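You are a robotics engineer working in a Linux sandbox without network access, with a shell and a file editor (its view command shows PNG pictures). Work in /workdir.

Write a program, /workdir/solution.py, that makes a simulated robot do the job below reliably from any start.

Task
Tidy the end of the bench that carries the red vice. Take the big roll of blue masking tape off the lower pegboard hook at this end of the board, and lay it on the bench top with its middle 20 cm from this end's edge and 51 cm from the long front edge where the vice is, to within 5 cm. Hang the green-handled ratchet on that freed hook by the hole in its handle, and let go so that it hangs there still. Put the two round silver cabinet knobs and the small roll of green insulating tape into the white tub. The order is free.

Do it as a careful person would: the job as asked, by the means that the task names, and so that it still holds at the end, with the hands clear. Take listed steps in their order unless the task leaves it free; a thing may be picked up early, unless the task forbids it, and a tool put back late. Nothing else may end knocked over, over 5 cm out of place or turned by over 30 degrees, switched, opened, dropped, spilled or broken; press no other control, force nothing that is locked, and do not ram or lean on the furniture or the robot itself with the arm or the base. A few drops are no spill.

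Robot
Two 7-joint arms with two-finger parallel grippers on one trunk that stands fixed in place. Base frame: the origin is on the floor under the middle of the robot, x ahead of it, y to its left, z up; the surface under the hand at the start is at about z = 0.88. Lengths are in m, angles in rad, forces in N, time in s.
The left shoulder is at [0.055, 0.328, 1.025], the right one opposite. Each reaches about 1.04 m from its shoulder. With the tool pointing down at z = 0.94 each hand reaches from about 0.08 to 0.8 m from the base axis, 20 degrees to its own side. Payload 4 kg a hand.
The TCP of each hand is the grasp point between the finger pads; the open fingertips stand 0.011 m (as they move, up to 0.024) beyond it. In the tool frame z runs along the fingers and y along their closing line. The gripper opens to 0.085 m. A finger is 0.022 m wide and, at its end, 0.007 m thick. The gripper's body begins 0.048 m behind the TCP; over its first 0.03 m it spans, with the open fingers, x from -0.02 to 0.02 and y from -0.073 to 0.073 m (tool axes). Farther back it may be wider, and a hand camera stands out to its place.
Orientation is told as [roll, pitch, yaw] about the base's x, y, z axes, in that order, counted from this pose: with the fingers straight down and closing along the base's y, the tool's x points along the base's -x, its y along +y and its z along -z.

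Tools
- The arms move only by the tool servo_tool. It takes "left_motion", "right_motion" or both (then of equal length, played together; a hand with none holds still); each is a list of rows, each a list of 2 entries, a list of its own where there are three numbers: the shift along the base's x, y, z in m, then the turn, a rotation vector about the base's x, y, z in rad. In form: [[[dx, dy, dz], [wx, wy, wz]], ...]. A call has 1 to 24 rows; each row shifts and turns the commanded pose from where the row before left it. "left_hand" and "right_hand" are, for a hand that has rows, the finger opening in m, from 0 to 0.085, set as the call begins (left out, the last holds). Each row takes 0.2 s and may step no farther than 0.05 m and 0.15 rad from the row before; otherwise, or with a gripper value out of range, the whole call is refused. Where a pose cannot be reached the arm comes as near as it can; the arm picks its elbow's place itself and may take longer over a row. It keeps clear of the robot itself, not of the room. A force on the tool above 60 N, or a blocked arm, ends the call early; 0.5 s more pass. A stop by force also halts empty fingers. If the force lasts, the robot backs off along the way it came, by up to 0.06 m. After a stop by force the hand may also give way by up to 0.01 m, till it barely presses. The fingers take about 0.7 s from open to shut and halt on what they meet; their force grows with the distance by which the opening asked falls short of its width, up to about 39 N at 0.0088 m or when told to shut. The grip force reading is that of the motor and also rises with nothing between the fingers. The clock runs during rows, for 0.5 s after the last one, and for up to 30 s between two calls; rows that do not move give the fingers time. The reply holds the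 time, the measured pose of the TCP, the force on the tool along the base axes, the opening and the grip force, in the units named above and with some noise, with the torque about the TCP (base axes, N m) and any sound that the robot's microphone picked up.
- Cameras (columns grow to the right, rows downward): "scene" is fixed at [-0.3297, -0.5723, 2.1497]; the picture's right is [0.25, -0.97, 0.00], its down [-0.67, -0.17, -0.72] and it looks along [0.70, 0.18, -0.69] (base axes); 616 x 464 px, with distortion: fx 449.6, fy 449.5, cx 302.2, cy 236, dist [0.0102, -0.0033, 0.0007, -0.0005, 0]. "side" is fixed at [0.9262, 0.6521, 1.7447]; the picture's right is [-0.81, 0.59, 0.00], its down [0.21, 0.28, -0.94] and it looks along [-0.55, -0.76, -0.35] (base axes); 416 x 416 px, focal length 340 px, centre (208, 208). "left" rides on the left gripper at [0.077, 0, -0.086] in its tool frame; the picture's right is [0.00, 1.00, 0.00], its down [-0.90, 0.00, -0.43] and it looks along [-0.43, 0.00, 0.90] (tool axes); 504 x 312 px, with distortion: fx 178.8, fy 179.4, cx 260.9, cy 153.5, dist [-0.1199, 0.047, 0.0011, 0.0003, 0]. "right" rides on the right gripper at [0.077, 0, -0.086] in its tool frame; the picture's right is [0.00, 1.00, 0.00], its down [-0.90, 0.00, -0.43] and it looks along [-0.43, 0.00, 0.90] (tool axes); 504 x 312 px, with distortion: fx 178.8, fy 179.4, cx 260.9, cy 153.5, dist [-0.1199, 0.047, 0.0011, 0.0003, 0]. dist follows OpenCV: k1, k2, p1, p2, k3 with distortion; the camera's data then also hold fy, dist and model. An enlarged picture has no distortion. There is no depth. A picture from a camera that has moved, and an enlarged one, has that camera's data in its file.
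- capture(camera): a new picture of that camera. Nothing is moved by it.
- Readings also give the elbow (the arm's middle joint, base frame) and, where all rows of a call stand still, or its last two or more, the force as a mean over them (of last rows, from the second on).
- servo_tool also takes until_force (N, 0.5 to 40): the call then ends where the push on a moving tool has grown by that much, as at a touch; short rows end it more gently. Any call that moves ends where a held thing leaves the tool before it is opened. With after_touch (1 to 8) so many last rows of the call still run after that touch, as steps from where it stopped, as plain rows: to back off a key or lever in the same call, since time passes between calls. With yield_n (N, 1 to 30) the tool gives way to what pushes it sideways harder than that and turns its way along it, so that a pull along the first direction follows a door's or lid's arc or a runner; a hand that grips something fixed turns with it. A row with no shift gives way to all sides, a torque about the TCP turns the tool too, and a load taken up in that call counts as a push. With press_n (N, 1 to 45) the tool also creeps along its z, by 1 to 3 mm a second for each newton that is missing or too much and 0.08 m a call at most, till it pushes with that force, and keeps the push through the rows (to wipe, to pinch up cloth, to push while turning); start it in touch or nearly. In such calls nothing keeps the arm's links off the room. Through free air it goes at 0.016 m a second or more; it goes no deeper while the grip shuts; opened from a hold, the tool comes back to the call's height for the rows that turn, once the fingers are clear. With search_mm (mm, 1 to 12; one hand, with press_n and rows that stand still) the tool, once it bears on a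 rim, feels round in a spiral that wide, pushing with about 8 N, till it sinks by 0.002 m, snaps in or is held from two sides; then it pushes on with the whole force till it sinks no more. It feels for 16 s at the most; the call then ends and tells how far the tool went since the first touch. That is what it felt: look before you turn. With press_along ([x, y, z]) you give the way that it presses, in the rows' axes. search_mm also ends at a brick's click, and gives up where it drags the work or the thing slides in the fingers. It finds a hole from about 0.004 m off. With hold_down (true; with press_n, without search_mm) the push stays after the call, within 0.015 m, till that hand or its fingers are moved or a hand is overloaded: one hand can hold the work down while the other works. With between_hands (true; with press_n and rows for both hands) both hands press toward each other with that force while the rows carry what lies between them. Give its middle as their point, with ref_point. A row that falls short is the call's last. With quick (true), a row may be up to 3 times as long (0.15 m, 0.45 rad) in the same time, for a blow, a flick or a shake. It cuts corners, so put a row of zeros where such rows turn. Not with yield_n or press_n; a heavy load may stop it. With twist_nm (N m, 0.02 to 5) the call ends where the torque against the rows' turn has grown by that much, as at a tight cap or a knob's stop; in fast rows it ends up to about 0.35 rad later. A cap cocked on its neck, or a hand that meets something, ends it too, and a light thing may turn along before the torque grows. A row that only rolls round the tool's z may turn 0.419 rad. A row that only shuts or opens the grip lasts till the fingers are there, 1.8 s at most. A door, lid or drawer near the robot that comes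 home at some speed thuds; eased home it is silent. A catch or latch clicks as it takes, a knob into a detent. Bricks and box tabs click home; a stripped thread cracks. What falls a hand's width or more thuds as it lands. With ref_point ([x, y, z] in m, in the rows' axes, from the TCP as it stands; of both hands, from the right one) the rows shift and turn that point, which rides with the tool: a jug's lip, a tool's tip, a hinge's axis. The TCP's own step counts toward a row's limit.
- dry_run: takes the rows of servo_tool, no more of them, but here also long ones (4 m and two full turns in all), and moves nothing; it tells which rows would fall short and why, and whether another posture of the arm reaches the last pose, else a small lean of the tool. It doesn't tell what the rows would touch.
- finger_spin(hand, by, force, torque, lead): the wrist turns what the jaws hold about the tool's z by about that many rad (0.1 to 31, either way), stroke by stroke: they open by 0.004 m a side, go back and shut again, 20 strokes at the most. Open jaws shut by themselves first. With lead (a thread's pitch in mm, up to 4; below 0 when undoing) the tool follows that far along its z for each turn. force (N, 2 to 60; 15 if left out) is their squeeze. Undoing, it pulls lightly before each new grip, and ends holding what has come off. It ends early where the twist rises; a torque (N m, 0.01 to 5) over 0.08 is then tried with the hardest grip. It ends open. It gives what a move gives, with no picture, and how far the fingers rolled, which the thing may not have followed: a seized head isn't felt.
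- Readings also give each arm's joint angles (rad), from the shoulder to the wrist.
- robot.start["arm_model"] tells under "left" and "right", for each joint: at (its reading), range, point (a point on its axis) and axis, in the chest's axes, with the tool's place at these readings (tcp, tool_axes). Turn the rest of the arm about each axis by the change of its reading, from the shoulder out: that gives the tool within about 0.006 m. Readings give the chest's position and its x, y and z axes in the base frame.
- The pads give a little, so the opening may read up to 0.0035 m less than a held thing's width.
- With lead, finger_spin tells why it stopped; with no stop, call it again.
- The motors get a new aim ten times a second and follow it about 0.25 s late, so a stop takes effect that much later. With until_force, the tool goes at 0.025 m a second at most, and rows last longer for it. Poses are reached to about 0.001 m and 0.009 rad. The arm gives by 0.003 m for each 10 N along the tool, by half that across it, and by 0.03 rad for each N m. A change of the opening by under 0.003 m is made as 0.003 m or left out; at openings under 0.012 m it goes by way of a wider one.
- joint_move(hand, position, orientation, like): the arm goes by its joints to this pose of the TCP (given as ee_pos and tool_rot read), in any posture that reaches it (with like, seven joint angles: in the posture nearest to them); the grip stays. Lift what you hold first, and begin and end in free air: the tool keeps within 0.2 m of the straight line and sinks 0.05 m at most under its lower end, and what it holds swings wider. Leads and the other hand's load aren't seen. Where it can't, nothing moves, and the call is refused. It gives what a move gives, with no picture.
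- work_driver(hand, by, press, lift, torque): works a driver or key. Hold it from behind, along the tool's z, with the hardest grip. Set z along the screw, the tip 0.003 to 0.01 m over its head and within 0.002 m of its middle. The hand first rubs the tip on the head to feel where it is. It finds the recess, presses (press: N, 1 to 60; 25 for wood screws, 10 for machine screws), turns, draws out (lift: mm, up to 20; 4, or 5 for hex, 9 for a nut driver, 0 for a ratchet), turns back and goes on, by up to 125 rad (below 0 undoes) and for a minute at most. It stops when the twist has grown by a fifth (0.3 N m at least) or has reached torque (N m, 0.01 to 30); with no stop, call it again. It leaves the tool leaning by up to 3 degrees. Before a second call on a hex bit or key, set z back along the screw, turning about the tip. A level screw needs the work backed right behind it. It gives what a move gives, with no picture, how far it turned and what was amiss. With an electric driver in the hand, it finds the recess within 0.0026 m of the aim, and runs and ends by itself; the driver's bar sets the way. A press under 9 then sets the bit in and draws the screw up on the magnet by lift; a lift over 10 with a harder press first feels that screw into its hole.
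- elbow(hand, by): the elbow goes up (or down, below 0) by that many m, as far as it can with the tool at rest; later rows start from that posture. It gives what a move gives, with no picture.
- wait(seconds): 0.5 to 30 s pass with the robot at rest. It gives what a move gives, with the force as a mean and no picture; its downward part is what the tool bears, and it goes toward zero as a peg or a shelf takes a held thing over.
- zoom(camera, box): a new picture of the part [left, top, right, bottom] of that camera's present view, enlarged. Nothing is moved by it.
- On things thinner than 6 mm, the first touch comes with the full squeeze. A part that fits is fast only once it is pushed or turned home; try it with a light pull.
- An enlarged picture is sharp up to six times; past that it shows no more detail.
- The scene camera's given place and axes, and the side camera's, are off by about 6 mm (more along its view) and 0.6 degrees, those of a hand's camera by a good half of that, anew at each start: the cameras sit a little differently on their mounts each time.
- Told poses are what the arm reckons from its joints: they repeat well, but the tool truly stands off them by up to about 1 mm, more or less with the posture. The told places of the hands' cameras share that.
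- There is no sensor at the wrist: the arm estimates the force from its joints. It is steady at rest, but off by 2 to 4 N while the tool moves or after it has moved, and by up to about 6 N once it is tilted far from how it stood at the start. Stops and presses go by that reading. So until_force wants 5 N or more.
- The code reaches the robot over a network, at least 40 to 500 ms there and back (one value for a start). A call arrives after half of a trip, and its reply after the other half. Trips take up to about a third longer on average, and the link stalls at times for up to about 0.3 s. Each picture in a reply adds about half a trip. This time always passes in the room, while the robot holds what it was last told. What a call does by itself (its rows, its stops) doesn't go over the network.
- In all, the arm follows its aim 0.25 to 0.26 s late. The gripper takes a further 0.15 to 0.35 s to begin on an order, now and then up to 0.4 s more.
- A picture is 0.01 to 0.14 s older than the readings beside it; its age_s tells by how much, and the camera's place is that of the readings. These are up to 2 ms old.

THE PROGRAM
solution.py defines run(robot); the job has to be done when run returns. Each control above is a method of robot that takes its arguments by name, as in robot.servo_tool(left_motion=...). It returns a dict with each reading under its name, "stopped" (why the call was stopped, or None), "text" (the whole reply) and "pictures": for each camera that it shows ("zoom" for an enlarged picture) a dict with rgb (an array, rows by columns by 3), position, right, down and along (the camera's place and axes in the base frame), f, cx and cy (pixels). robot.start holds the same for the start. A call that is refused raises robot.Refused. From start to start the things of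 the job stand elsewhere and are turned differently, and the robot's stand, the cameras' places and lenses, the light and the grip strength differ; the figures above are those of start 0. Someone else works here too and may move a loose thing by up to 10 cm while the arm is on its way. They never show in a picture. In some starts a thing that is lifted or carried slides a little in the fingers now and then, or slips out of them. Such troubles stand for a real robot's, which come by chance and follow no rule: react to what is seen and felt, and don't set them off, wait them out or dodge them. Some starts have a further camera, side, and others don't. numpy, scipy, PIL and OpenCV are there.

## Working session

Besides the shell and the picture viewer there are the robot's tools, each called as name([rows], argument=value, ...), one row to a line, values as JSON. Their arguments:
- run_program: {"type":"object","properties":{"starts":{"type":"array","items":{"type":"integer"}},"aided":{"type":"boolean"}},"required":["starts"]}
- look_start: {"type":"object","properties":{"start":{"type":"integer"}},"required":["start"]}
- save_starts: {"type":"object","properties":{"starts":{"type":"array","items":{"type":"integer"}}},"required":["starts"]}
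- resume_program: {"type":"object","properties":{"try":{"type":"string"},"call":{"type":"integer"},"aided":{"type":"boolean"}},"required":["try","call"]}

Start 0 reads:
clock: 0.0
left_ee_pos: [0.3737, 0.3358, 1.1294]
left_tool_rot: [0.002, 0.0, -0.003]
left_contact_force: [0.0, 0.0, 0.0]
left_torque: [0.0, 0.0, 0.0]
left_opening: 0.0851
left_gripper_force: 0.0
left_joint angles: [-1.861, -0.257, -1.457, 1.567, -0.251, 1.604, -2.74]
left_elbow: [0.0821, 0.2191, 1.4301]
right_ee_pos: [0.3741, -0.3351, 1.1294]
right_tool_rot: [0.002, -0.003, -0.002]
right_contact_force: [0.0, 0.0, 0.0]
right_torque: [0.0, 0.0, 0.0]
right_opening: 0.0851
right_gripper_force: 0.0
right_joint angles: [-1.915, -0.384, -1.332, 1.569, -0.377, 1.66, -2.578]
right_elbow: [0.1051, -0.1731, 1.4128]
chest position: [0.0001, -0.0001, 1.0248]
chest axes: [[1.0, 0.0, 0.0], [0.0, 1.0, 0.0], [0.0, 0.0, 1.0]]
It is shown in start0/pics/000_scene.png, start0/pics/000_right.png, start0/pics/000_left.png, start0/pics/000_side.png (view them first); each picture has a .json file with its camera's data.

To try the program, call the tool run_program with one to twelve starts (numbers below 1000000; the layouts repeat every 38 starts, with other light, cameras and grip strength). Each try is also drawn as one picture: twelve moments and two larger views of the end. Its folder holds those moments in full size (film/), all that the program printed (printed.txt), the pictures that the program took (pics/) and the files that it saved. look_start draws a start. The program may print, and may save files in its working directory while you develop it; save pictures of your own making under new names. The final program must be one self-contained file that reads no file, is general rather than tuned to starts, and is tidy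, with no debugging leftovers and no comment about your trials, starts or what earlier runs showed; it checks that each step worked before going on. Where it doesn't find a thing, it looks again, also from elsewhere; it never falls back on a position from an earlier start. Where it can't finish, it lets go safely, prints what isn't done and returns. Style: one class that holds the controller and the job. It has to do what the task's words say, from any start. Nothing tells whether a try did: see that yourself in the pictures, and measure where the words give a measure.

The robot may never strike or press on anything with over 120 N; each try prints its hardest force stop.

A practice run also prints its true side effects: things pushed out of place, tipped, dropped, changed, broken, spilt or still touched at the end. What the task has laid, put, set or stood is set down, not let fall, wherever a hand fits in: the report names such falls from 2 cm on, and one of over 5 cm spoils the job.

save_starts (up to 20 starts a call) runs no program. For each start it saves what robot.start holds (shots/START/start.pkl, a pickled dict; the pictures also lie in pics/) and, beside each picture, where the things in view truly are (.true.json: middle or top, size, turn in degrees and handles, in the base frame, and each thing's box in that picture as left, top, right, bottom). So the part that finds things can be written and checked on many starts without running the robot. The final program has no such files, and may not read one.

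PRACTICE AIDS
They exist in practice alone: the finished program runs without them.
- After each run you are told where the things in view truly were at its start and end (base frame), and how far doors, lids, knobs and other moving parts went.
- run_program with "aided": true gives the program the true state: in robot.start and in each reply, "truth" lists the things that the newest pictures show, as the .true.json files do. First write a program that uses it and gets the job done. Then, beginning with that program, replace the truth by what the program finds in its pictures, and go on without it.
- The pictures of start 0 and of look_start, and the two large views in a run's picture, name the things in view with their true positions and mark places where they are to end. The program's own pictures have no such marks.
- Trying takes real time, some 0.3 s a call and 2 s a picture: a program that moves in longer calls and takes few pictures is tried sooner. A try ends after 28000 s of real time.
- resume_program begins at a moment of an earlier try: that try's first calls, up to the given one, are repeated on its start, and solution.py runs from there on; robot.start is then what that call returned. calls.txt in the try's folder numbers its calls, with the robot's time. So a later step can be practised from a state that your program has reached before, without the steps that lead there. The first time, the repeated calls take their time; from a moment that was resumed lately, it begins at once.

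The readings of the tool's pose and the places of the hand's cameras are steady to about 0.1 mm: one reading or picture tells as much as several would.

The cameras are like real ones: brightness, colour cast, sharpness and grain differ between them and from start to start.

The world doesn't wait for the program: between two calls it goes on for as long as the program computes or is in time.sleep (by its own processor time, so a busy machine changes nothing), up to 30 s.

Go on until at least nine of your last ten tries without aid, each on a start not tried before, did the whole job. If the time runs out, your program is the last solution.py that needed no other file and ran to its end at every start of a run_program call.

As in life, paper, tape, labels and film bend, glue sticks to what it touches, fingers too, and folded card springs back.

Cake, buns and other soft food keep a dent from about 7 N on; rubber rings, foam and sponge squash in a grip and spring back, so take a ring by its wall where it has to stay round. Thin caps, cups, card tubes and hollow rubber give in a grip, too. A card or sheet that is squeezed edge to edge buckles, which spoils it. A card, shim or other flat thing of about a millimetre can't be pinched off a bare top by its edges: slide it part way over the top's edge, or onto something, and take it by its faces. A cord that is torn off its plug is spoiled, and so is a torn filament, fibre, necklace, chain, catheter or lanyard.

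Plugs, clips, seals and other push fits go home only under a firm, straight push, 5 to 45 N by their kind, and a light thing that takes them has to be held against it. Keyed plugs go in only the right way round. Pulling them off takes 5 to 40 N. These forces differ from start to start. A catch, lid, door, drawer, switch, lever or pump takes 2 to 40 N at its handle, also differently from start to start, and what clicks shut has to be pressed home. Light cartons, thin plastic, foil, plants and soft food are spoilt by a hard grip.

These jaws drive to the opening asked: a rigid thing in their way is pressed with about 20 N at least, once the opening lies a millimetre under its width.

```bash
cd /workdir; ls -laR . | head -60; for f in start0/pics/*.json; do echo $f; cat $f; echo; done; nproc; free -g; python3 -c "import numpy, scipy, cv2, PIL; print(numpy.__version__, scipy.__version__, cv2.__version__, PIL.__version__)"
```

```text
.:
total 16
drwxr-xr-x  4 agent agent 4096 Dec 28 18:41 .
drwxr-xr-x 22 root  root  4096 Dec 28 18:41 ..
drwxr-xr-x  2 agent agent 4096 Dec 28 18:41 pics
drwxr-xr-x  3 agent agent 4096 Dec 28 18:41 start0

./pics:
total 8
drwxr-xr-x 2 agent agent 4096 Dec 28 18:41 .
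drwxr-xr-x 4 agent agent 4096 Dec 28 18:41 ..

./start0:
total 12
drwxr-xr-x 3 agent agent 4096 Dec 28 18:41 .
drwxr-xr-x 4 agent agent 4096 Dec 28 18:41 ..
drwxr-xr-x 2 agent agent 4096 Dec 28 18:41 pics

./start0/pics:
total 1188
drwxr-xr-x 2 agent agent   4096 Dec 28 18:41 .
drwxr-xr-x 3 agent agent   4096 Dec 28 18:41 ..
-rw-r--r-- 1 agent agent    272 Jan  1  1970 000_left.json
-rw-r--r-- 1 agent agent 204685 Jan  1  1970 000_left.png
-rw-r--r-- 1 agent agent    270 Jan  1  1970 000_right.json
-rw-r--r-- 1 agent agent 226328 Jan  1  1970 000_right.png
-rw-r--r-- 1 agent agent    279 Jan  1  1970 000_scene.json
-rw-r--r-- 1 agent agent 446829 Jan  1  1970 000_scene.png
-rw-r--r-- 1 agent agent    196 Jan  1  1970 000_side.json
-rw-r--r-- 1 agent agent 304043 Jan  1  1970 000_side.png
start0/pics/000_left.json
{"position": [0.2975, 0.3359, 1.2154], "right": [0.0038, 1.0, 0.0027], "down": [0.9023, -0.0046, 0.4312], "along": [0.4312, 0.0007, -0.9023], "f": 178.8, "cx": 260.9, "cy": 153.5, "fy": 179.4, "dist": [-0.1199, 0.047, 0.0011, 0.0003, 0], "model": "radial", "age_s": 0.034}
start0/pics/000_right.json
{"position": [0.2969, -0.3353, 1.2153], "right": [0.0028, 1.0, 0.0015], "down": [0.9007, -0.0032, 0.4345], "along": [0.4345, 0.0, -0.9007], "f": 178.8, "cx": 260.9, "cy": 153.5, "fy": 179.4, "dist": [-0.1199, 0.047, 0.0011, 0.0003, 0], "model": "radial", "age_s": 0.025}
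start0/pics/000_scene.json
{"position": [-0.3297, -0.5723, 2.1497], "right": [0.2459, -0.9693, 0.0], "down": [-0.6692, -0.1697, -0.7235], "along": [0.7012, 0.1779, -0.6904], "f": 449.6, "cx": 302.2, "cy": 236.0, "fy": 449.5, "dist": [0.0102, -0.0033, 0.0007, -0.0005, 0], "model": "radial", "age_s": 0.033}
start0/pics/000_side.json
{"position": [0.9262, 0.6521, 1.7447], "right": [-0.8094, 0.5873, 0.0], "down": [0.2067, 0.2849, -0.936], "along": [-0.5497, -0.7576, -0.352], "f": 339.8, "cx": 208.0, "cy": 208.0, "age_s": 0.027}
2
               total        used        free      shared  buff/cache   available
Mem:               3           0           3           0           0           3
Swap:              0           0           0
2.3.5 1.16.1 4.12.0 12.3.0
```

View /workdir/start0/pics/000_scene.png

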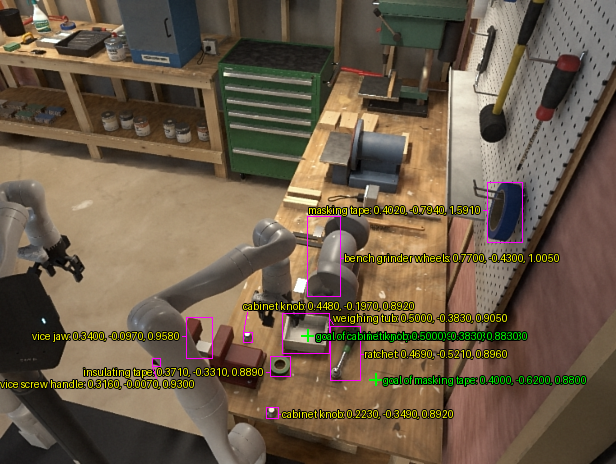

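View /workdir/start0/pics/000_right.png

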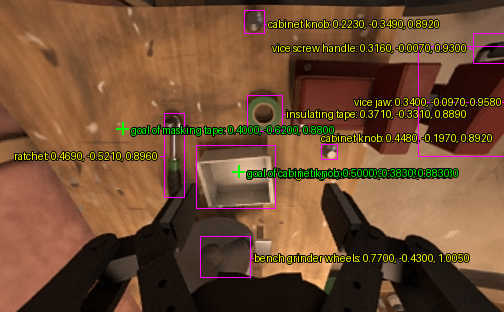

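View /workdir/start0/pics/000_left.png

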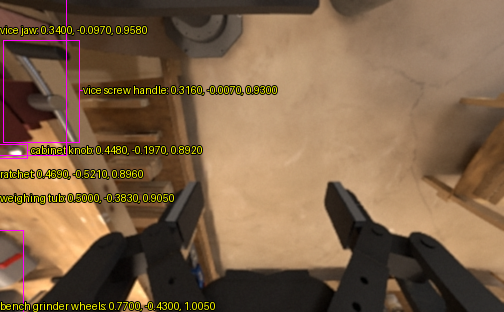

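View /workdir/start0/pics/000_side.png

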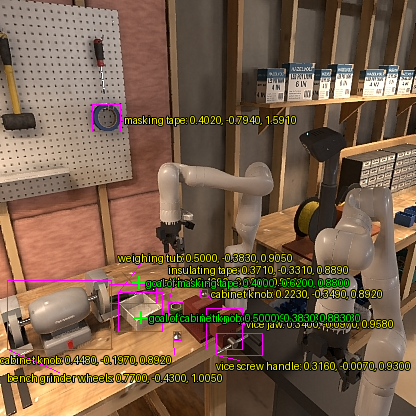

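save_starts(starts=[0,1,2,3,4,5,6,7,8,9,10,11,12,13,14,15,16,17,18,19])

```text
shots/0: start.pkl, pics/000_scene.true.json, pics/000_right.true.json, pics/000_left.true.json, pics/000_side.true.json
shots/1: start.pkl, pics/000_scene.true.json, pics/000_right.true.json, pics/000_left.true.json, pics/000_side.true.json
shots/2: start.pkl, pics/000_scene.true.json, pics/000_right.true.json, pics/000_left.true.json, pics/000_side.true.json
shots/3: start.pkl, pics/000_scene.true.json, pics/000_right.true.json, pics/000_left.true.json, pics/000_side.true.json
shots/4: start.pkl, pics/000_scene.true.json, pics/000_right.true.json, pics/000_left.true.json, pics/000_side.true.json
shots/5: start.pkl, pics/000_scene.true.json, pics/000_right.true.json, pics/000_left.true.json, pics/000_side.true.json
shots/6: start.pkl, pics/000_scene.true.json, pics/000_right.true.json, pics/000_left.true.json, pics/000_side.true.json
shots/7: start.pkl, pics/000_scene.true.json, pics/000_right.true.json, pics/000_left.true.json, pics/000_side.true.json
shots/8: start.pkl, pics/000_scene.true.json, pics/000_right.true.json, pics/000_left.true.json, pics/000_side.true.json
shots/9: start.pkl, pics/000_scene.true.json, pics/000_right.true.json, pics/000_left.true.json, pics/000_side.true.json
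shots/10: start.pkl, pics/000_scene.true.json, pics/000_right.true.json, pics/000_left.true.json, pics/000_side.true.json
shots/11: start.pkl, pics/000_scene.true.json, pics/000_right.true.json, pics/000_left.true.json, pics/000_side.true.json
shots/12: start.pkl, pics/000_scene.true.json, pics/000_right.true.json, pics/000_left.true.json, pics/000_side.true.json
shots/13: start.pkl, pics/000_scene.true.json, pics/000_right.true.json, pics/000_left.true.json, pics/000_side.true.json
shots/14: start.pkl, pics/000_scene.true.json, pics/000_right.true.json, pics/000_left.true.json, pics/000_side.true.json
shots/15: start.pkl, pics/000_scene.true.json, pics/000_right.true.json, pics/000_left.true.json, pics/000_side.true.json
shots/16: start.pkl, pics/000_scene.true.json, pics/000_right.true.json, pics/000_left.true.json, pics/000_side.true.json
shots/17: start.pkl, pics/000_scene.true.json, pics/000_right.true.json, pics/000_left.true.json, pics/000_side.true.json
shots/18: start.pkl, pics/000_scene.true.json, pics/000_right.true.json, pics/000_left.true.json, pics/000_side.true.json
shots/19: start.pkl, pics/000_scene.true.json, pics/000_right.true.json, pics/000_left.true.json, pics/000_side.true.json
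```

save_starts(starts=[20,21,22,23,24,25,26,27,28,29,30,31,32,33,34,35,36,37])

```text
shots/20: start.pkl, pics/000_scene.true.json, pics/000_right.true.json, pics/000_left.true.json, pics/000_side.true.json
shots/21: start.pkl, pics/000_scene.true.json, pics/000_right.true.json, pics/000_left.true.json, pics/000_side.true.json
shots/22: start.pkl, pics/000_scene.true.json, pics/000_right.true.json, pics/000_left.true.json, pics/000_side.true.json
shots/23: start.pkl, pics/000_scene.true.json, pics/000_right.true.json, pics/000_left.true.json, pics/000_side.true.json
shots/24: start.pkl, pics/000_scene.true.json, pics/000_right.true.json, pics/000_left.true.json, pics/000_side.true.json
shots/25: start.pkl, pics/000_scene.true.json, pics/000_right.true.json, pics/000_left.true.json, pics/000_side.true.json
shots/26: start.pkl, pics/000_scene.true.json, pics/000_right.true.json, pics/000_left.true.json, pics/000_side.true.json
shots/27: start.pkl, pics/000_scene.true.json, pics/000_right.true.json, pics/000_left.true.json, pics/000_side.true.json
shots/28: start.pkl, pics/000_scene.true.json, pics/000_right.true.json, pics/000_left.true.json, pics/000_side.true.json
shots/29: start.pkl, pics/000_scene.true.json, pics/000_right.true.json, pics/000_left.true.json, pics/000_side.true.json
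shots/30: start.pkl, pics/000_scene.true.json, pics/000_right.true.json, pics/000_left.true.json, pics/000_side.true.json
shots/31: start.pkl, pics/000_scene.true.json, pics/000_right.true.json, pics/000_left.true.json, pics/000_side.true.json
shots/32: start.pkl, pics/000_scene.true.json, pics/000_right.true.json, pics/000_left.true.json, pics/000_side.true.json
shots/33: start.pkl, pics/000_scene.true.json, pics/000_right.true.json, pics/000_left.true.json, pics/000_side.true.json
shots/34: start.pkl, pics/000_scene.true.json, pics/000_right.true.json, pics/000_left.true.json, pics/000_side.true.json
shots/35: start.pkl, pics/000_scene.true.json, pics/000_right.true.json, pics/000_left.true.json, pics/000_side.true.json
shots/36: start.pkl, pics/000_scene.true.json, pics/000_right.true.json, pics/000_left.true.json, pics/000_side.true.json
shots/37: start.pkl, pics/000_scene.true.json, pics/000_right.true.json, pics/000_left.true.json, pics/000_side.true.json
```

```bash
cd /workdir; ls -R shots/0; cat shots/0/pics/000_scene.true.json; echo; python3 -c "
import pickle
d=pickle.load(open('shots/0/start.pkl','rb'))
for k,v in d.items():
    if k=='pictures':
        for c,p in v.items(): print(c,{kk:(vv if kk!='rgb' else vv.shape) for kk,vv in p.items()})
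    else: print(repr(k),v)
"
```

```text
shots/0:
pics
start.pkl

shots/0/pics:
000_left.json
000_left.png
000_left.true.json
000_right.json
000_right.png
000_right.true.json
000_scene.json
000_scene.png
000_scene.true.json
000_side.json
000_side.png
000_side.true.json
{"time_s": 0.0, "things": [{"name": "masking tape", "centre": [0.402, -0.794, 1.591], "size": [0.112, 0.112, 0.025], "yaw": -11.0, "tilt": 93, "foot_top_z": [1.522, 1.66], "box": [487, 182, 522, 242]}, {"name": "ratchet", "centre": [0.469, -0.521, 0.896], "size": [0.199, 0.034, 0.032], "yaw": 169.0, "tilt": 0, "foot_top_z": [0.88, 0.912], "handles": [[0.521, -0.531, 0.892]], "box": [330, 326, 360, 380]}, {"name": "bottom right pegboard hook", "top": [0.402, -0.761, 1.629], "size": [0.006, 0.042], "yaw": 180.0}, {"name": "insulating tape", "centre": [0.371, -0.331, 0.889], "size": [0.062, 0.062, 0.019], "yaw": -139.0, "tilt": 0, "foot_top_z": [0.88, 0.899], "box": [270, 356, 290, 376]}, {"name": "weighing tub inside", "top": [0.5, -0.383, 0.883], "size": [0.118, 0.098], "yaw": -84.0}, {"name": "cabinet knob", "centre": [0.448, -0.197, 0.892], "size": [0.032, 0.031, 0.025], "yaw": 44.0, "tilt": 0, "foot_top_z": [0.88, 0.905], "box": [243, 332, 252, 342]}, {"name": "cabinet knob", "centre": [0.223, -0.349, 0.892], "size": [0.032, 0.031, 0.025], "yaw": 155.0, "tilt": 0, "foot_top_z": [0.88, 0.905], "box": [266, 407, 278, 418]}, {"name": "weighing tub", "centre": [0.5, -0.383, 0.905], "size": [0.13, 0.11, 0.05], "yaw": -84.0, "tilt": 0, "foot_top_z": [0.88, 0.93], "box": [282, 313, 329, 353]}, {"name": "vice jaw", "centre": [0.34, -0.097, 0.958], "moves": "slides", "axis": [0.0, -1.0, 0.0], "now": 0.0, "shut_open": [0.0, 0.064], "box": [186, 317, 212, 358]}, {"name": "vice screw handle", "centre": [0.316, -0.007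, 0.93], "handles": [[0.27, 0.02, 0.93]], "moves": "turns", "axis": [0.0, -1.0, 0.0], "pivot": [0.34, -0.03, 0.93], "now": 0.0, "shut_open": [0.0, 3840.0], "box": [152, 358, 160, 366]}, {"name": "bench grinder wheels", "centre": [0.77, -0.43, 1.005], "moves": "turns", "axis": [-1.0, 0.0, 0.0], "pivot": [0.77, -0.43, 1.005], "now": 0.0, "shut_open": [0.0, 180.0], "box": [307, 216, 340, 296]}]}
'stopped' None
'text' clock: 0.0
left_ee_pos: [0.3737, 0.3358, 1.1294]
left_tool_rot: [0.002, 0.0, -0.003]
left_contact_force: [0.0, 0.0, 0.0]
left_torque: [0.0, 0.0, 0.0]
left_opening: 0.0851
left_gripper_force: 0.0
left_joint angles: [-1.861, -0.257, -1.457, 1.567, -0.251, 1.604, -2.74]
left_elbow: [0.0821, 0.2191, 1.4301]
right_ee_pos: [0.3741, -0.3351, 1.1294]
right_tool_rot: [0.002, -0.003, -0.002]
right_contact_force: [0.0, 0.0, 0.0]
right_torque: [0.0, 0.0, 0.0]
right_opening: 0.0851
right_gripper_force: 0.0
right_joint angles: [-1.915, -0.384, -1.332, 1.569, -0.377, 1.66, -2.578]
right_elbow: [0.1051, -0.1731, 1.4128]
chest position: [0.0001, -0.0001, 1.0248]
chest axes: [[1.0, 0.0, 0.0], [0.0, 1.0, 0.0], [0.0, 0.0, 1.0]]
'clock' 0.0
'left_ee_pos' [0.3737, 0.3358, 1.1294]
'left_tool_rot' [0.002, 0.0, -0.003]
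'left_contact_force' [0.0, 0.0, 0.0]
'left_torque' [0.0, 0.0, 0.0]
'left_opening' 0.0851
'left_gripper_force' 0.0
'left_joint angles' [-1.861, -0.257, -1.457, 1.567, -0.251, 1.604, -2.74]
'left_elbow' [0.0821, 0.2191, 1.4301]
'right_ee_pos' [0.3741, -0.3351, 1.1294]
'right_tool_rot' [0.002, -0.003, -0.002]
'right_contact_force' [0.0, 0.0, 0.0]
'right_torque' [0.0, 0.0, 0.0]
'right_opening' 0.0851
'right_gripper_force' 0.0
'right_joint angles' [-1.915, -0.384, -1.332, 1.569, -0.377, 1.66, -2.578]
'right_elbow' [0.1051, -0.1731, 1.4128]
'chest position' [0.0001, -0.0001, 1.0248]
'chest axes' [[1.0, 0.0, 0.0], [0.0, 1.0, 0.0], [0.0, 0.0, 1.0]]
scene {'position': array([-0.3297, -0.5723,  2.1497]), 'right': array([ 0.2459, -0.9693,  0.    ]), 'down': array([-0.6692, -0.1697, -0.7235]), 'along': array([ 0.7012,  0.1779, -0.6904]), 'f': 449.6, 'cx': 302.2, 'cy': 236.0, 'fy': 449.5, 'dist': array([ 0.0102, -0.0033,  0.0007, -0.0005,  0.    ]), 'model': 'radial', 'age_s': 0.033, 'rgb': (464, 616, 3)}
right {'position': array([ 0.2969, -0.3353,  1.2153]), 'right': array([0.0028, 1.    , 0.0015]), 'down': array([ 0.9007, -0.0032,  0.4345]), 'along': array([ 0.4345,  0.    , -0.9007]), 'f': 178.8, 'cx': 260.9, 'cy': 153.5, 'fy': 179.4, 'dist': array([-0.1199,  0.047 ,  0.0011,  0.0003,  0.    ]), 'model': 'radial', 'age_s': 0.025, 'rgb': (312, 504, 3)}
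left {'position': array([0.2975, 0.3359, 1.2154]), 'right': array([0.0038, 1.    , 0.0027]), 'down': array([ 0.9023, -0.0046,  0.4312]), 'along': array([ 4.312e-01,  7.000e-04, -9.023e-01]), 'f': 178.8, 'cx': 260.9, 'cy': 153.5, 'fy': 179.4, 'dist': array([-0.1199,  0.047 ,  0.0011,  0.0003,  0.    ]), 'model': 'radial', 'age_s': 0.034, 'rgb': (312, 504, 3)}
side {'position': array([0.9262, 0.6521, 1.7447]), 'right': array([-0.8094,  0.5873,  0.    ]), 'down': array([ 0.2067,  0.2849, -0.936 ]), 'along': array([-0.5497, -0.7576, -0.352 ]), 'f': 339.8, 'cx': 208.0, 'cy': 208.0, 'age_s': 0.027, 'rgb': (416, 416, 3)}
'arm_model' {'left': {'at': [-1.86035, -0.25587, -1.45665, 1.56643, -0.25168, 1.60308, -2.73947], 'range': [[-3.05433, 3.05433], [-2.19911, 2.19911], [-3.05433, 3.05433], [0.03491, 2.53073], [-3.05433, 3.05433], [-2.04204, 2.04204], [-3.05433, 3.05433]], 'point': [[0.06, 0.33, -0.1284], [0.0548, 0.3285, 0.0], [0.0639, 0.2756, 0.2035], [0.0816, 0.219, 0.4055], [0.276, 0.2942, 0.4107], [0.3736, 0.3351, 0.4142], [0.3736, 0.3354, 0.2468]], 'axis': [[0.0, 0.0, -1.0], [-0.9584, -0.2855, 0.0], [0.0722, -0.2425, 0.9675], [-0.3835, 0.8887, 0.2514], [0.921, 0.3881, 0.033], [-0.3884, 0.9215, 0.0025], [-0.0004, 0.0026, -1.0]], 'slides': [False, False, False, False, False, False, False], 'tcp': [0.3736, 0.3358, 0.1047], 'tool_axes': [[-1.0, 0.0032, 0.0004], [0.0032, 1.0, 0.0026], [-0.0004, 0.0026, -1.0]]}, 'right': {'at': [-1.91515, -0.38362, -1.33116, 1.5694, -0.37682, 1.65946, -2.5775], 'range': [[-3.05433, 3.05433], [-2.19911, 2.19911], [-3.05433, 3.05433], [0.03491, 2.53073], [-3.05433, 3.05433], [-2.04204, 2.04204], [-3.05433, 3.05433]], 'point': [[0.06, -0.33, -0.1284], [0.0549, -0.3282, 0.0], [0.0755, -0.2519, 0.1951], [0.1055, -0.1729, 0.3879], [0.284, -0.2794, 0.4043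], [0.3731, -0.3359, 0.4139], [0.3737, -0.3355, 0.2464]], 'axis': [[0.0, 0.0, 1.0], [0.9413, -0.3375, 0.0], [-0.1263, -0.3524, -0.9273], [0.5275, 0.7678, -0.3636], [-0.8403, 0.5346, -0.0901], [0.5365, 0.8439, 0.0031], [-0.003, -0.0018, 1.0]], 'slides': [False, False, False, False, False, False, False], 'tcp': [0.3741, -0.3352, 0.1044], 'tool_axes': [[-1.0, 0.0022, -0.003], [0.0022, 1.0, 0.0018], [0.003, 0.0018, -1.0]]}}
```

```bash
cd /workdir; python3 -c "
import pickle, json, numpy as np
for s in range(38):
    d=pickle.load(open(f'shots/{s}/start.pkl','rb'))
    th={}
    L=[]
    for c in ['scene','right','left','side']:
        try: t=json.load(open(f'shots/{s}/pics/000_{c}.true.json'))
        except: continue
        for x in t['things']:
            k=(x['name'],tuple(x.get('centre',x.get('top'))))
            th[k]=x
    print(s, list(d['pictures']), d['pictures']['scene']['position'], d['right_ee_pos'], d['left_ee_pos'])
    for k,x in sorted(th.items()):
        if x['name'] in ('vice screw handle','weighing tub inside'): continue
        print('    ',k, x.get('size'), x.get('yaw'), x.get('tilt'), x.get('axis',''))
" > /tmp/all.txt; head -130 /tmp/all.txt
```

```text
0 ['scene', 'right', 'left', 'side'] [-0.3297 -0.5723  2.1497] [0.3741, -0.3351, 1.1294] [0.3737, 0.3358, 1.1294]
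     ('bench grinder wheels', (0.77, -0.43, 1.005)) None None None [-1.0, 0.0, 0.0]
     ('bottom right pegboard hook', (0.402, -0.761, 1.629)) [0.006, 0.042] 180.0 None 
     ('cabinet knob', (0.223, -0.349, 0.892)) [0.032, 0.031, 0.025] 155.0 0 
     ('cabinet knob', (0.448, -0.197, 0.892)) [0.032, 0.031, 0.025] 44.0 0 
     ('insulating tape', (0.371, -0.331, 0.889)) [0.062, 0.062, 0.019] -139.0 0 
     ('masking tape', (0.402, -0.794, 1.591)) [0.112, 0.112, 0.025] -11.0 93 
     ('ratchet', (0.469, -0.521, 0.896)) [0.199, 0.034, 0.032] 169.0 0 
     ('vice jaw', (0.34, -0.097, 0.958)) None None None [0.0, -1.0, 0.0]
     ('weighing tub', (0.5, -0.383, 0.905)) [0.13, 0.11, 0.05] -84.0 0 
1 ['scene', 'right', 'left', 'side'] [ 1.3744 -0.5863  1.9128] [0.374, -0.3354, 1.1295] [0.3735, 0.3351, 1.1292]
     ('bench grinder wheels', (0.77, -0.43, 1.005)) None None None [-1.0, 0.0, 0.0]
     ('bottom right pegboard hook', (0.402, -0.761, 1.629)) [0.006, 0.042] 180.0 None 
     ('cabinet knob', (0.345, -0.33, 0.892)) [0.032, 0.031, 0.025] -28.0 0 
     ('cabinet knob', (0.451, -0.172, 0.892)) [0.032, 0.031, 0.025] -45.0 0 
     ('insulating tape', (0.438, -0.289, 0.889)) [0.062, 0.062, 0.019] -11.0 0 
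     ('masking tape', (0.402, -0.794, 1.591)) [0.112, 0.112, 0.025] -11.0 93 
     ('ratchet', (0.396, -0.448, 0.896)) [0.199, 0.034, 0.032] 44.0 0 
     ('vice jaw', (0.34, -0.097, 0.958)) None None None [0.0, -1.0, 0.0]
     ('weighing tub', (0.643, -0.212, 0.905)) [0.13, 0.11, 0.05] -114.0 0 
2 ['scene', 'right', 'left', 'side'] [ 1.1328 -0.3033  2.2143] [0.374, -0.3357, 1.1295] [0.3734, 0.3362, 1.1294]
     ('bench grinder wheels', (0.77, -0.43, 1.005)) None None None [-1.0, 0.0, 0.0]
     ('bottom right pegboard hook', (0.402, -0.761, 1.629)) [0.006, 0.042] 180.0 None 
     ('cabinet knob', (0.278, -0.393, 0.892)) [0.032, 0.031, 0.025] 160.0 0 
     ('cabinet knob', (0.406, -0.387, 0.892)) [0.032, 0.031, 0.025] -47.0 0 
     ('insulating tape', (0.498, -0.139, 0.889)) [0.062, 0.062, 0.019] 90.0 0 
     ('masking tape', (0.402, -0.794, 1.591)) [0.112, 0.112, 0.025] -11.0 93 
     ('ratchet', (0.49, -0.507, 0.896)) [0.199, 0.034, 0.032] 170.0 0 
     ('vice jaw', (0.34, -0.097, 0.958)) None None None [0.0, -1.0, 0.0]
     ('weighing tub', (0.461, -0.271, 0.905)) [0.13, 0.11, 0.05] 89.0 0 
3 ['scene', 'right', 'left', 'side'] [ 1.1828 -0.5049  2.2433] [0.3735, -0.3357, 1.1296] [0.3737, 0.3352, 1.1294]
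     ('bottom right pegboard hook', (0.452, -0.811, 1.629)) [0.006, 0.042] 180.0 None 
     ('cabinet knob', (0.296, -0.624, 0.892)) [0.032, 0.031, 0.025] -156.0 0 
     ('cabinet knob', (0.487, -0.228, 0.892)) [0.032, 0.031, 0.025] -162.0 0 
     ('insulating tape', (0.605, -0.369, 0.889)) [0.062, 0.062, 0.019] -24.0 0 
     ('masking tape', (0.452, -0.844, 1.591)) [0.112, 0.112, 0.025] -11.0 93 
     ('ratchet', (0.569, -0.563, 0.896)) [0.199, 0.034, 0.032] 174.0 0 
     ('vice jaw', (0.39, -0.147, 0.958)) None None None [0.0, -1.0, 0.0]
     ('weighing tub', (0.675, -0.234, 0.905)) [0.13, 0.11, 0.05] -179.0 0 
4 ['scene', 'right', 'left', 'side'] [ 1.419  -0.2868  2.012 ] [0.374, -0.3351, 1.1294] [0.3734, 0.3355, 1.1292]
     ('bench grinder wheels', (0.77, -0.43, 1.005)) None None None [-1.0, 0.0, 0.0]
     ('bottom right pegboard hook', (0.402, -0.761, 1.629)) [0.006, 0.042] 180.0 None 
     ('cabinet knob', (0.225, -0.304, 0.892)) [0.032, 0.031, 0.025] -5.0 0 
     ('cabinet knob', (0.231, -0.399, 0.892)) [0.032, 0.031, 0.025] 2.0 0 
     ('insulating tape', (0.599, -0.154, 0.889)) [0.062, 0.062, 0.019] -118.0 0 
     ('masking tape', (0.402, -0.794, 1.591)) [0.112, 0.112, 0.025] -11.0 93 
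     ('ratchet', (0.439, -0.361, 0.896)) [0.199, 0.034, 0.032] -135.0 0 
     ('vice jaw', (0.34, -0.097, 0.958)) None None None [0.0, -1.0, 0.0]
     ('weighing tub', (0.753, -0.268, 0.905)) [0.13, 0.11, 0.05] 97.0 0 
5 ['scene', 'right', 'left', 'side'] [0.4812 0.9931 2.1527] [0.373, -0.3356, 1.1299] [0.3731, 0.3349, 1.1297]
     ('bench grinder wheels', (0.77, -0.43, 1.005)) None None None [-1.0, 0.0, 0.0]
     ('bottom right pegboard hook', (0.402, -0.761, 1.629)) [0.006, 0.042] 180.0 None 
     ('cabinet knob', (0.254, -0.299, 0.892)) [0.032, 0.031, 0.025] -80.0 0 
     ('cabinet knob', (0.431, -0.173, 0.892)) [0.032, 0.031, 0.025] 84.0 0 
     ('insulating tape', (0.61, -0.148, 0.889)) [0.062, 0.062, 0.019] -99.0 0 
     ('masking tape', (0.402, -0.794, 1.591)) [0.112, 0.112, 0.025] -11.0 93 
     ('ratchet', (0.545, -0.515, 0.896)) [0.199, 0.034, 0.032] 28.0 0 
     ('vice jaw', (0.34, -0.097, 0.958)) None None None [0.0, -1.0, 0.0]
     ('weighing tub', (0.51, -0.286, 0.905)) [0.13, 0.11, 0.05] -106.0 0 
6 ['scene', 'right', 'left', 'side'] [-0.0609 -0.7095  2.2192] [0.374, -0.3347, 1.1296] [0.3736, 0.3354, 1.1294]
     ('bench grinder wheels', (0.77, -0.43, 1.005)) None None None [-1.0, 0.0, 0.0]
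     ('bottom right pegboard hook', (0.402, -0.761, 1.629)) [0.006, 0.042] 180.0 None 
     ('cabinet knob', (0.293, -0.478, 0.892)) [0.032, 0.031, 0.025] 101.0 0 
     ('cabinet knob', (0.53, -0.507, 0.892)) [0.032, 0.031, 0.025] -19.0 0 
     ('insulating tape', (0.548, -0.348, 0.889)) [0.062, 0.062, 0.019] -158.0 0 
     ('masking tape', (0.402, -0.794, 1.591)) [0.112, 0.112, 0.025] -11.0 93 
     ('ratchet', (0.381, -0.482, 0.896)) [0.199, 0.034, 0.032] 102.0 0 
     ('vice jaw', (0.34, -0.097, 0.958)) None None None [0.0, -1.0, 0.0]
     ('weighing tub', (0.689, -0.245, 0.905)) [0.13, 0.11, 0.05] -40.0 0 
7 ['scene', 'right', 'left', 'side'] [ 1.6218 -0.3454  2.2288] [0.3739, -0.3354, 1.1294] [0.3734, 0.3362, 1.1298]
     ('bench grinder wheels', (0.77, -0.43, 1.005)) None None None [-1.0, 0.0, 0.0]
     ('bottom right pegboard hook', (0.402, -0.761, 1.629)) [0.006, 0.042] 180.0 None 
     ('cabinet knob', (0.364, -0.557, 0.892)) [0.032, 0.031, 0.025] -2.0 0 
     ('cabinet knob', (0.383, -0.405, 0.892)) [0.032, 0.031, 0.025] -102.0 0 
     ('insulating tape', (0.616, -0.202, 0.889)) [0.062, 0.062, 0.019] -65.0 0 
     ('masking tape', (0.402, -0.794, 1.591)) [0.112, 0.112, 0.025] -11.0 93 
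     ('ratchet', (0.583, -0.575, 0.896)) [0.199, 0.034, 0.032] 91.0 0 
     ('vice jaw', (0.34, -0.097, 0.958)) None None None [0.0, -1.0, 0.0]
     ('weighing tub', (0.477, -0.194, 0.905)) [0.13, 0.11, 0.05] -93.0 0 
8 ['scene', 'right', 'left', 'side'] [-0.3499 -0.8003  2.0646] [0.3738, -0.3344, 1.129] [0.3734, 0.3354, 1.1294]
     ('bench grinder switch', (0.72, -0.405, 0.908)) None None None [-1.0, 0.0, 0.0]
     ('bench grinder wheels', (0.72, -0.48, 1.005)) None None None [-1.0, 0.0, 0.0]
     ('bottom right pegboard hook', (0.352, -0.811, 1.629)) [0.006, 0.042] 180.0 None 
     ('cabinet knob', (0.211, -0.27, 0.892)) [0.032, 0.031, 0.025] -158.0 0 
     ('cabinet knob', (0.506, -0.585, 0.892)) [0.032, 0.031, 0.025] 62.0 0 
     ('insulating tape', (0.469, -0.221, 0.889)) [0.062, 0.062, 0.019] 5.0 0 
     ('masking tape', (0.352, -0.844, 1.591)) [0.112, 0.112, 0.025] -11.0 93 
     ('ratchet', (0.319, -0.575, 0.896)) [0.199, 0.034, 0.032] 7.0 0 
     ('vice jaw', (0.29, -0.147, 0.958)) None None None [0.0, -1.0, 0.0]
     ('weighing tub', (0.417, -0.366, 0.905)) [0.13, 0.11, 0.05] -124.0 0 
9 ['scene', 'right', 'left', 'side'] [ 1.0046 -0.5758  2.2539] [0.3737, -0.3352, 1.129] [0.3735, 0.3346, 1.1294]
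     ('bench grinder wheels', (0.77, -0.43, 1.005)) None None None [-1.0, 0.0, 0.0]
     ('bottom right pegboard hook', (0.402, -0.761, 1.629)) [0.006, 0.042] 180.0 None 
     ('cabinet knob', (0.451, -0.286, 0.892)) [0.032, 0.031, 0.025] 46.0 0 
     ('cabinet knob', (0.532, -0.597, 0.892)) [0.032, 0.031, 0.025] -160.0 0 
     ('insulating tape', (0.559, -0.175, 0.889)) [0.062, 0.062, 0.019] 44.0 0 
     ('masking tape', (0.402, -0.794, 1.591)) [0.112, 0.112, 0.025] -11.0 93 
     ('ratchet', (0.39, -0.548, 0.896)) [0.199, 0.034, 0.032] 0.0 0 
     ('vice jaw', (0.34, -0.097, 0.958)) None None None [0.0, -1.0, 0.0]
     ('weighing tub', (0.484, -0.407, 0.905)) [0.13, 0.11, 0.05] -68.0 0 
10 ['scene', 'right', 'left', 'side'] [-0.5399 -0.3839  2.0342] [0.3739, -0.3355, 1.1293] [0.3732, 0.336, 1.1291]
     ('bench grinder switch', (0.72, -0.405, 0.908)) None None None [-1.0, 0.0, 0.0]
     ('bench grinder wheels', (0.72, -0.48, 1.005)) None None None [-1.0, 0.0, 0.0]
     ('bottom right pegboard hook', (0.352, -0.811, 1.629)) [0.006, 0.042] 180.0 None 
     ('cabinet knob', (0.309, -0.374, 0.892)) [0.032, 0.031, 0.025] -41.0 0 
     ('cabinet knob', (0.533, -0.54, 0.892)) [0.032, 0.031, 0.025] -73.0 0 
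     ('insulating tape', (0.497, -0.278, 0.889)) [0.062, 0.062, 0.019] -83.0 0 
     ('masking tape', (0.352, -0.844, 1.591)) [0.112, 0.112, 0.025] -11.0 93 
     ('ratchet', (0.279, -0.569, 0.896)) [0.199, 0.034, 0.032] -12.0 0 
     ('vice jaw', (0.29, -0.147, 0.958)) None None None [0.0, -1.0, 0.0]
     ('weighing tub', (0.41, -0.437, 0.905)) [0.13, 0.11, 0.05] 94.0 0 
11 ['scene', 'right', 'left', 'side'] [-0.2405 -0.6285  2.1412] [0.3736, -0.3351, 1.1294] [0.3733, 0.3358, 1.129]
     ('bench grinder wheels', (0.77, -0.43, 1.005)) None None None [-1.0, 0.0, 0.0]
     ('bottom right pegboard hook', (0.402, -0.761, 1.629)) [0.006, 0.042] 180.0 None 
     ('cabinet knob', (0.234, -0.591, 0.892)) [0.032, 0.031, 0.025] -148.0 0 
     ('cabinet knob', (0.272, -0.312, 0.892)) [0.032, 0.031, 0.025] 105.0 0 
     ('insulating tape', (0.433, -0.383, 0.889)) [0.062, 0.062, 0.019] -94.0 0 
     ('masking tape', (0.402, -0.794, 1.591)) [0.112, 0.112, 0.025] -11.0 93 
     ('ratchet', (0.517, -0.468, 0.896)) [0.199, 0.034, 0.032] 0.0 0 
     ('vice jaw', (0.34, -0.097, 0.958)) None None None [0.0, -1.0, 0.0]
     ('weighing tub', (0.632, -0.284, 0.905)) [0.13, 0.11, 0.05] -125.0 0 
12 ['scene', 'right', 'left', 'side'] [ 1.3206 -0.3857  1.9747] [0.3738, -0.3353, 1.1295] [0.3733, 0.3354, 1.1291]
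     ('bench grinder switch', (0.72, -0.405, 0.908)) None None None [-1.0, 0.0, 0.0]
     ('bench grinder wheels', (0.72, -0.48, 1.005)) None None None [-1.0, 0.0, 0.0]
     ('bottom right pegboard hook', (0.352, -0.811, 1.629)) [0.006, 0.042] 180.0 None 
     ('cabinet knob', (0.204, -0.578, 0.892)) [0.032, 0.031, 0.025] -128.0 0 
     ('cabinet knob', (0.421, -0.249, 0.892)) [0.032, 0.031, 0.025] 57.0 0 
     ('insulating tape', (0.538, -0.254, 0.889)) [0.062, 0.062, 0.019] 2.0 0 
     ('masking tape', (0.352, -0.844, 1.591)) [0.112, 0.112, 0.025] -11.0 93 
     ('ratchet', (0.406, -0.553, 0.896)) [0.199, 0.034, 0.032] 149.0 0 
```

```bash
cd /workdir; mkdir -p view; python3 -c "
import pickle, json, numpy as np, cv2
ims=[pickle.load(open(f'shots/{s}/start.pkl','rb'))['pictures'] for s in range(38)]
def mos(L,n):
    while len(L)%n: L.append(np.zeros_like(L[0]))
    return np.vstack([np.hstack(L[i:i+n]) for i in range(0,len(L),n)])
cv2.imwrite('view/scene0.png',mos([p['scene']['rgb'][...,::-1] for p in ims[:9]],3))
cv2.imwrite('view/right0.png',mos([p['right']['rgb'][...,::-1] for p in ims[:12]],3))
print([p['scene']['rgb'].shape for p in ims])
print([p['right']['rgb'].shape for p in ims])
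"
```

```text
[(464, 616, 3), (464, 616, 3), (464, 616, 3), (464, 616, 3), (464, 616, 3), (464, 616, 3), (464, 616, 3), (464, 616, 3), (464, 616, 3), (464, 616, 3), (464, 616, 3), (464, 616, 3), (464, 616, 3), (464, 616, 3), (464, 616, 3), (464, 616, 3), (464, 616, 3), (464, 616, 3), (464, 616, 3), (464, 616, 3), (464, 616, 3), (464, 616, 3), (464, 616, 3), (464, 616, 3), (464, 616, 3), (464, 616, 3), (464, 616, 3), (464, 616, 3), (464, 616, 3), (464, 616, 3), (464, 616, 3), (464, 616, 3), (464, 616, 3), (464, 616, 3), (464, 616, 3), (464, 616, 3), (464, 616, 3), (464, 616, 3)]
[(312, 504, 3), (312, 504, 3), (312, 504, 3), (312, 504, 3), (312, 504, 3), (312, 504, 3), (312, 504, 3), (312, 504, 3), (312, 504, 3), (312, 504, 3), (312, 504, 3), (312, 504, 3), (312, 504, 3), (312, 504, 3), (312, 504, 3), (312, 504, 3), (312, 504, 3), (312, 504, 3), (312, 504, 3), (312, 504, 3), (312, 504, 3), (312, 504, 3), (312, 504, 3), (312, 504, 3), (312, 504, 3), (312, 504, 3), (312, 504, 3), (312, 504, 3), (312, 504, 3), (312, 504, 3), (312, 504, 3), (312, 504, 3), (312, 504, 3), (312, 504, 3), (312, 504, 3), (312, 504, 3), (312, 504, 3), (312, 504, 3)]
```

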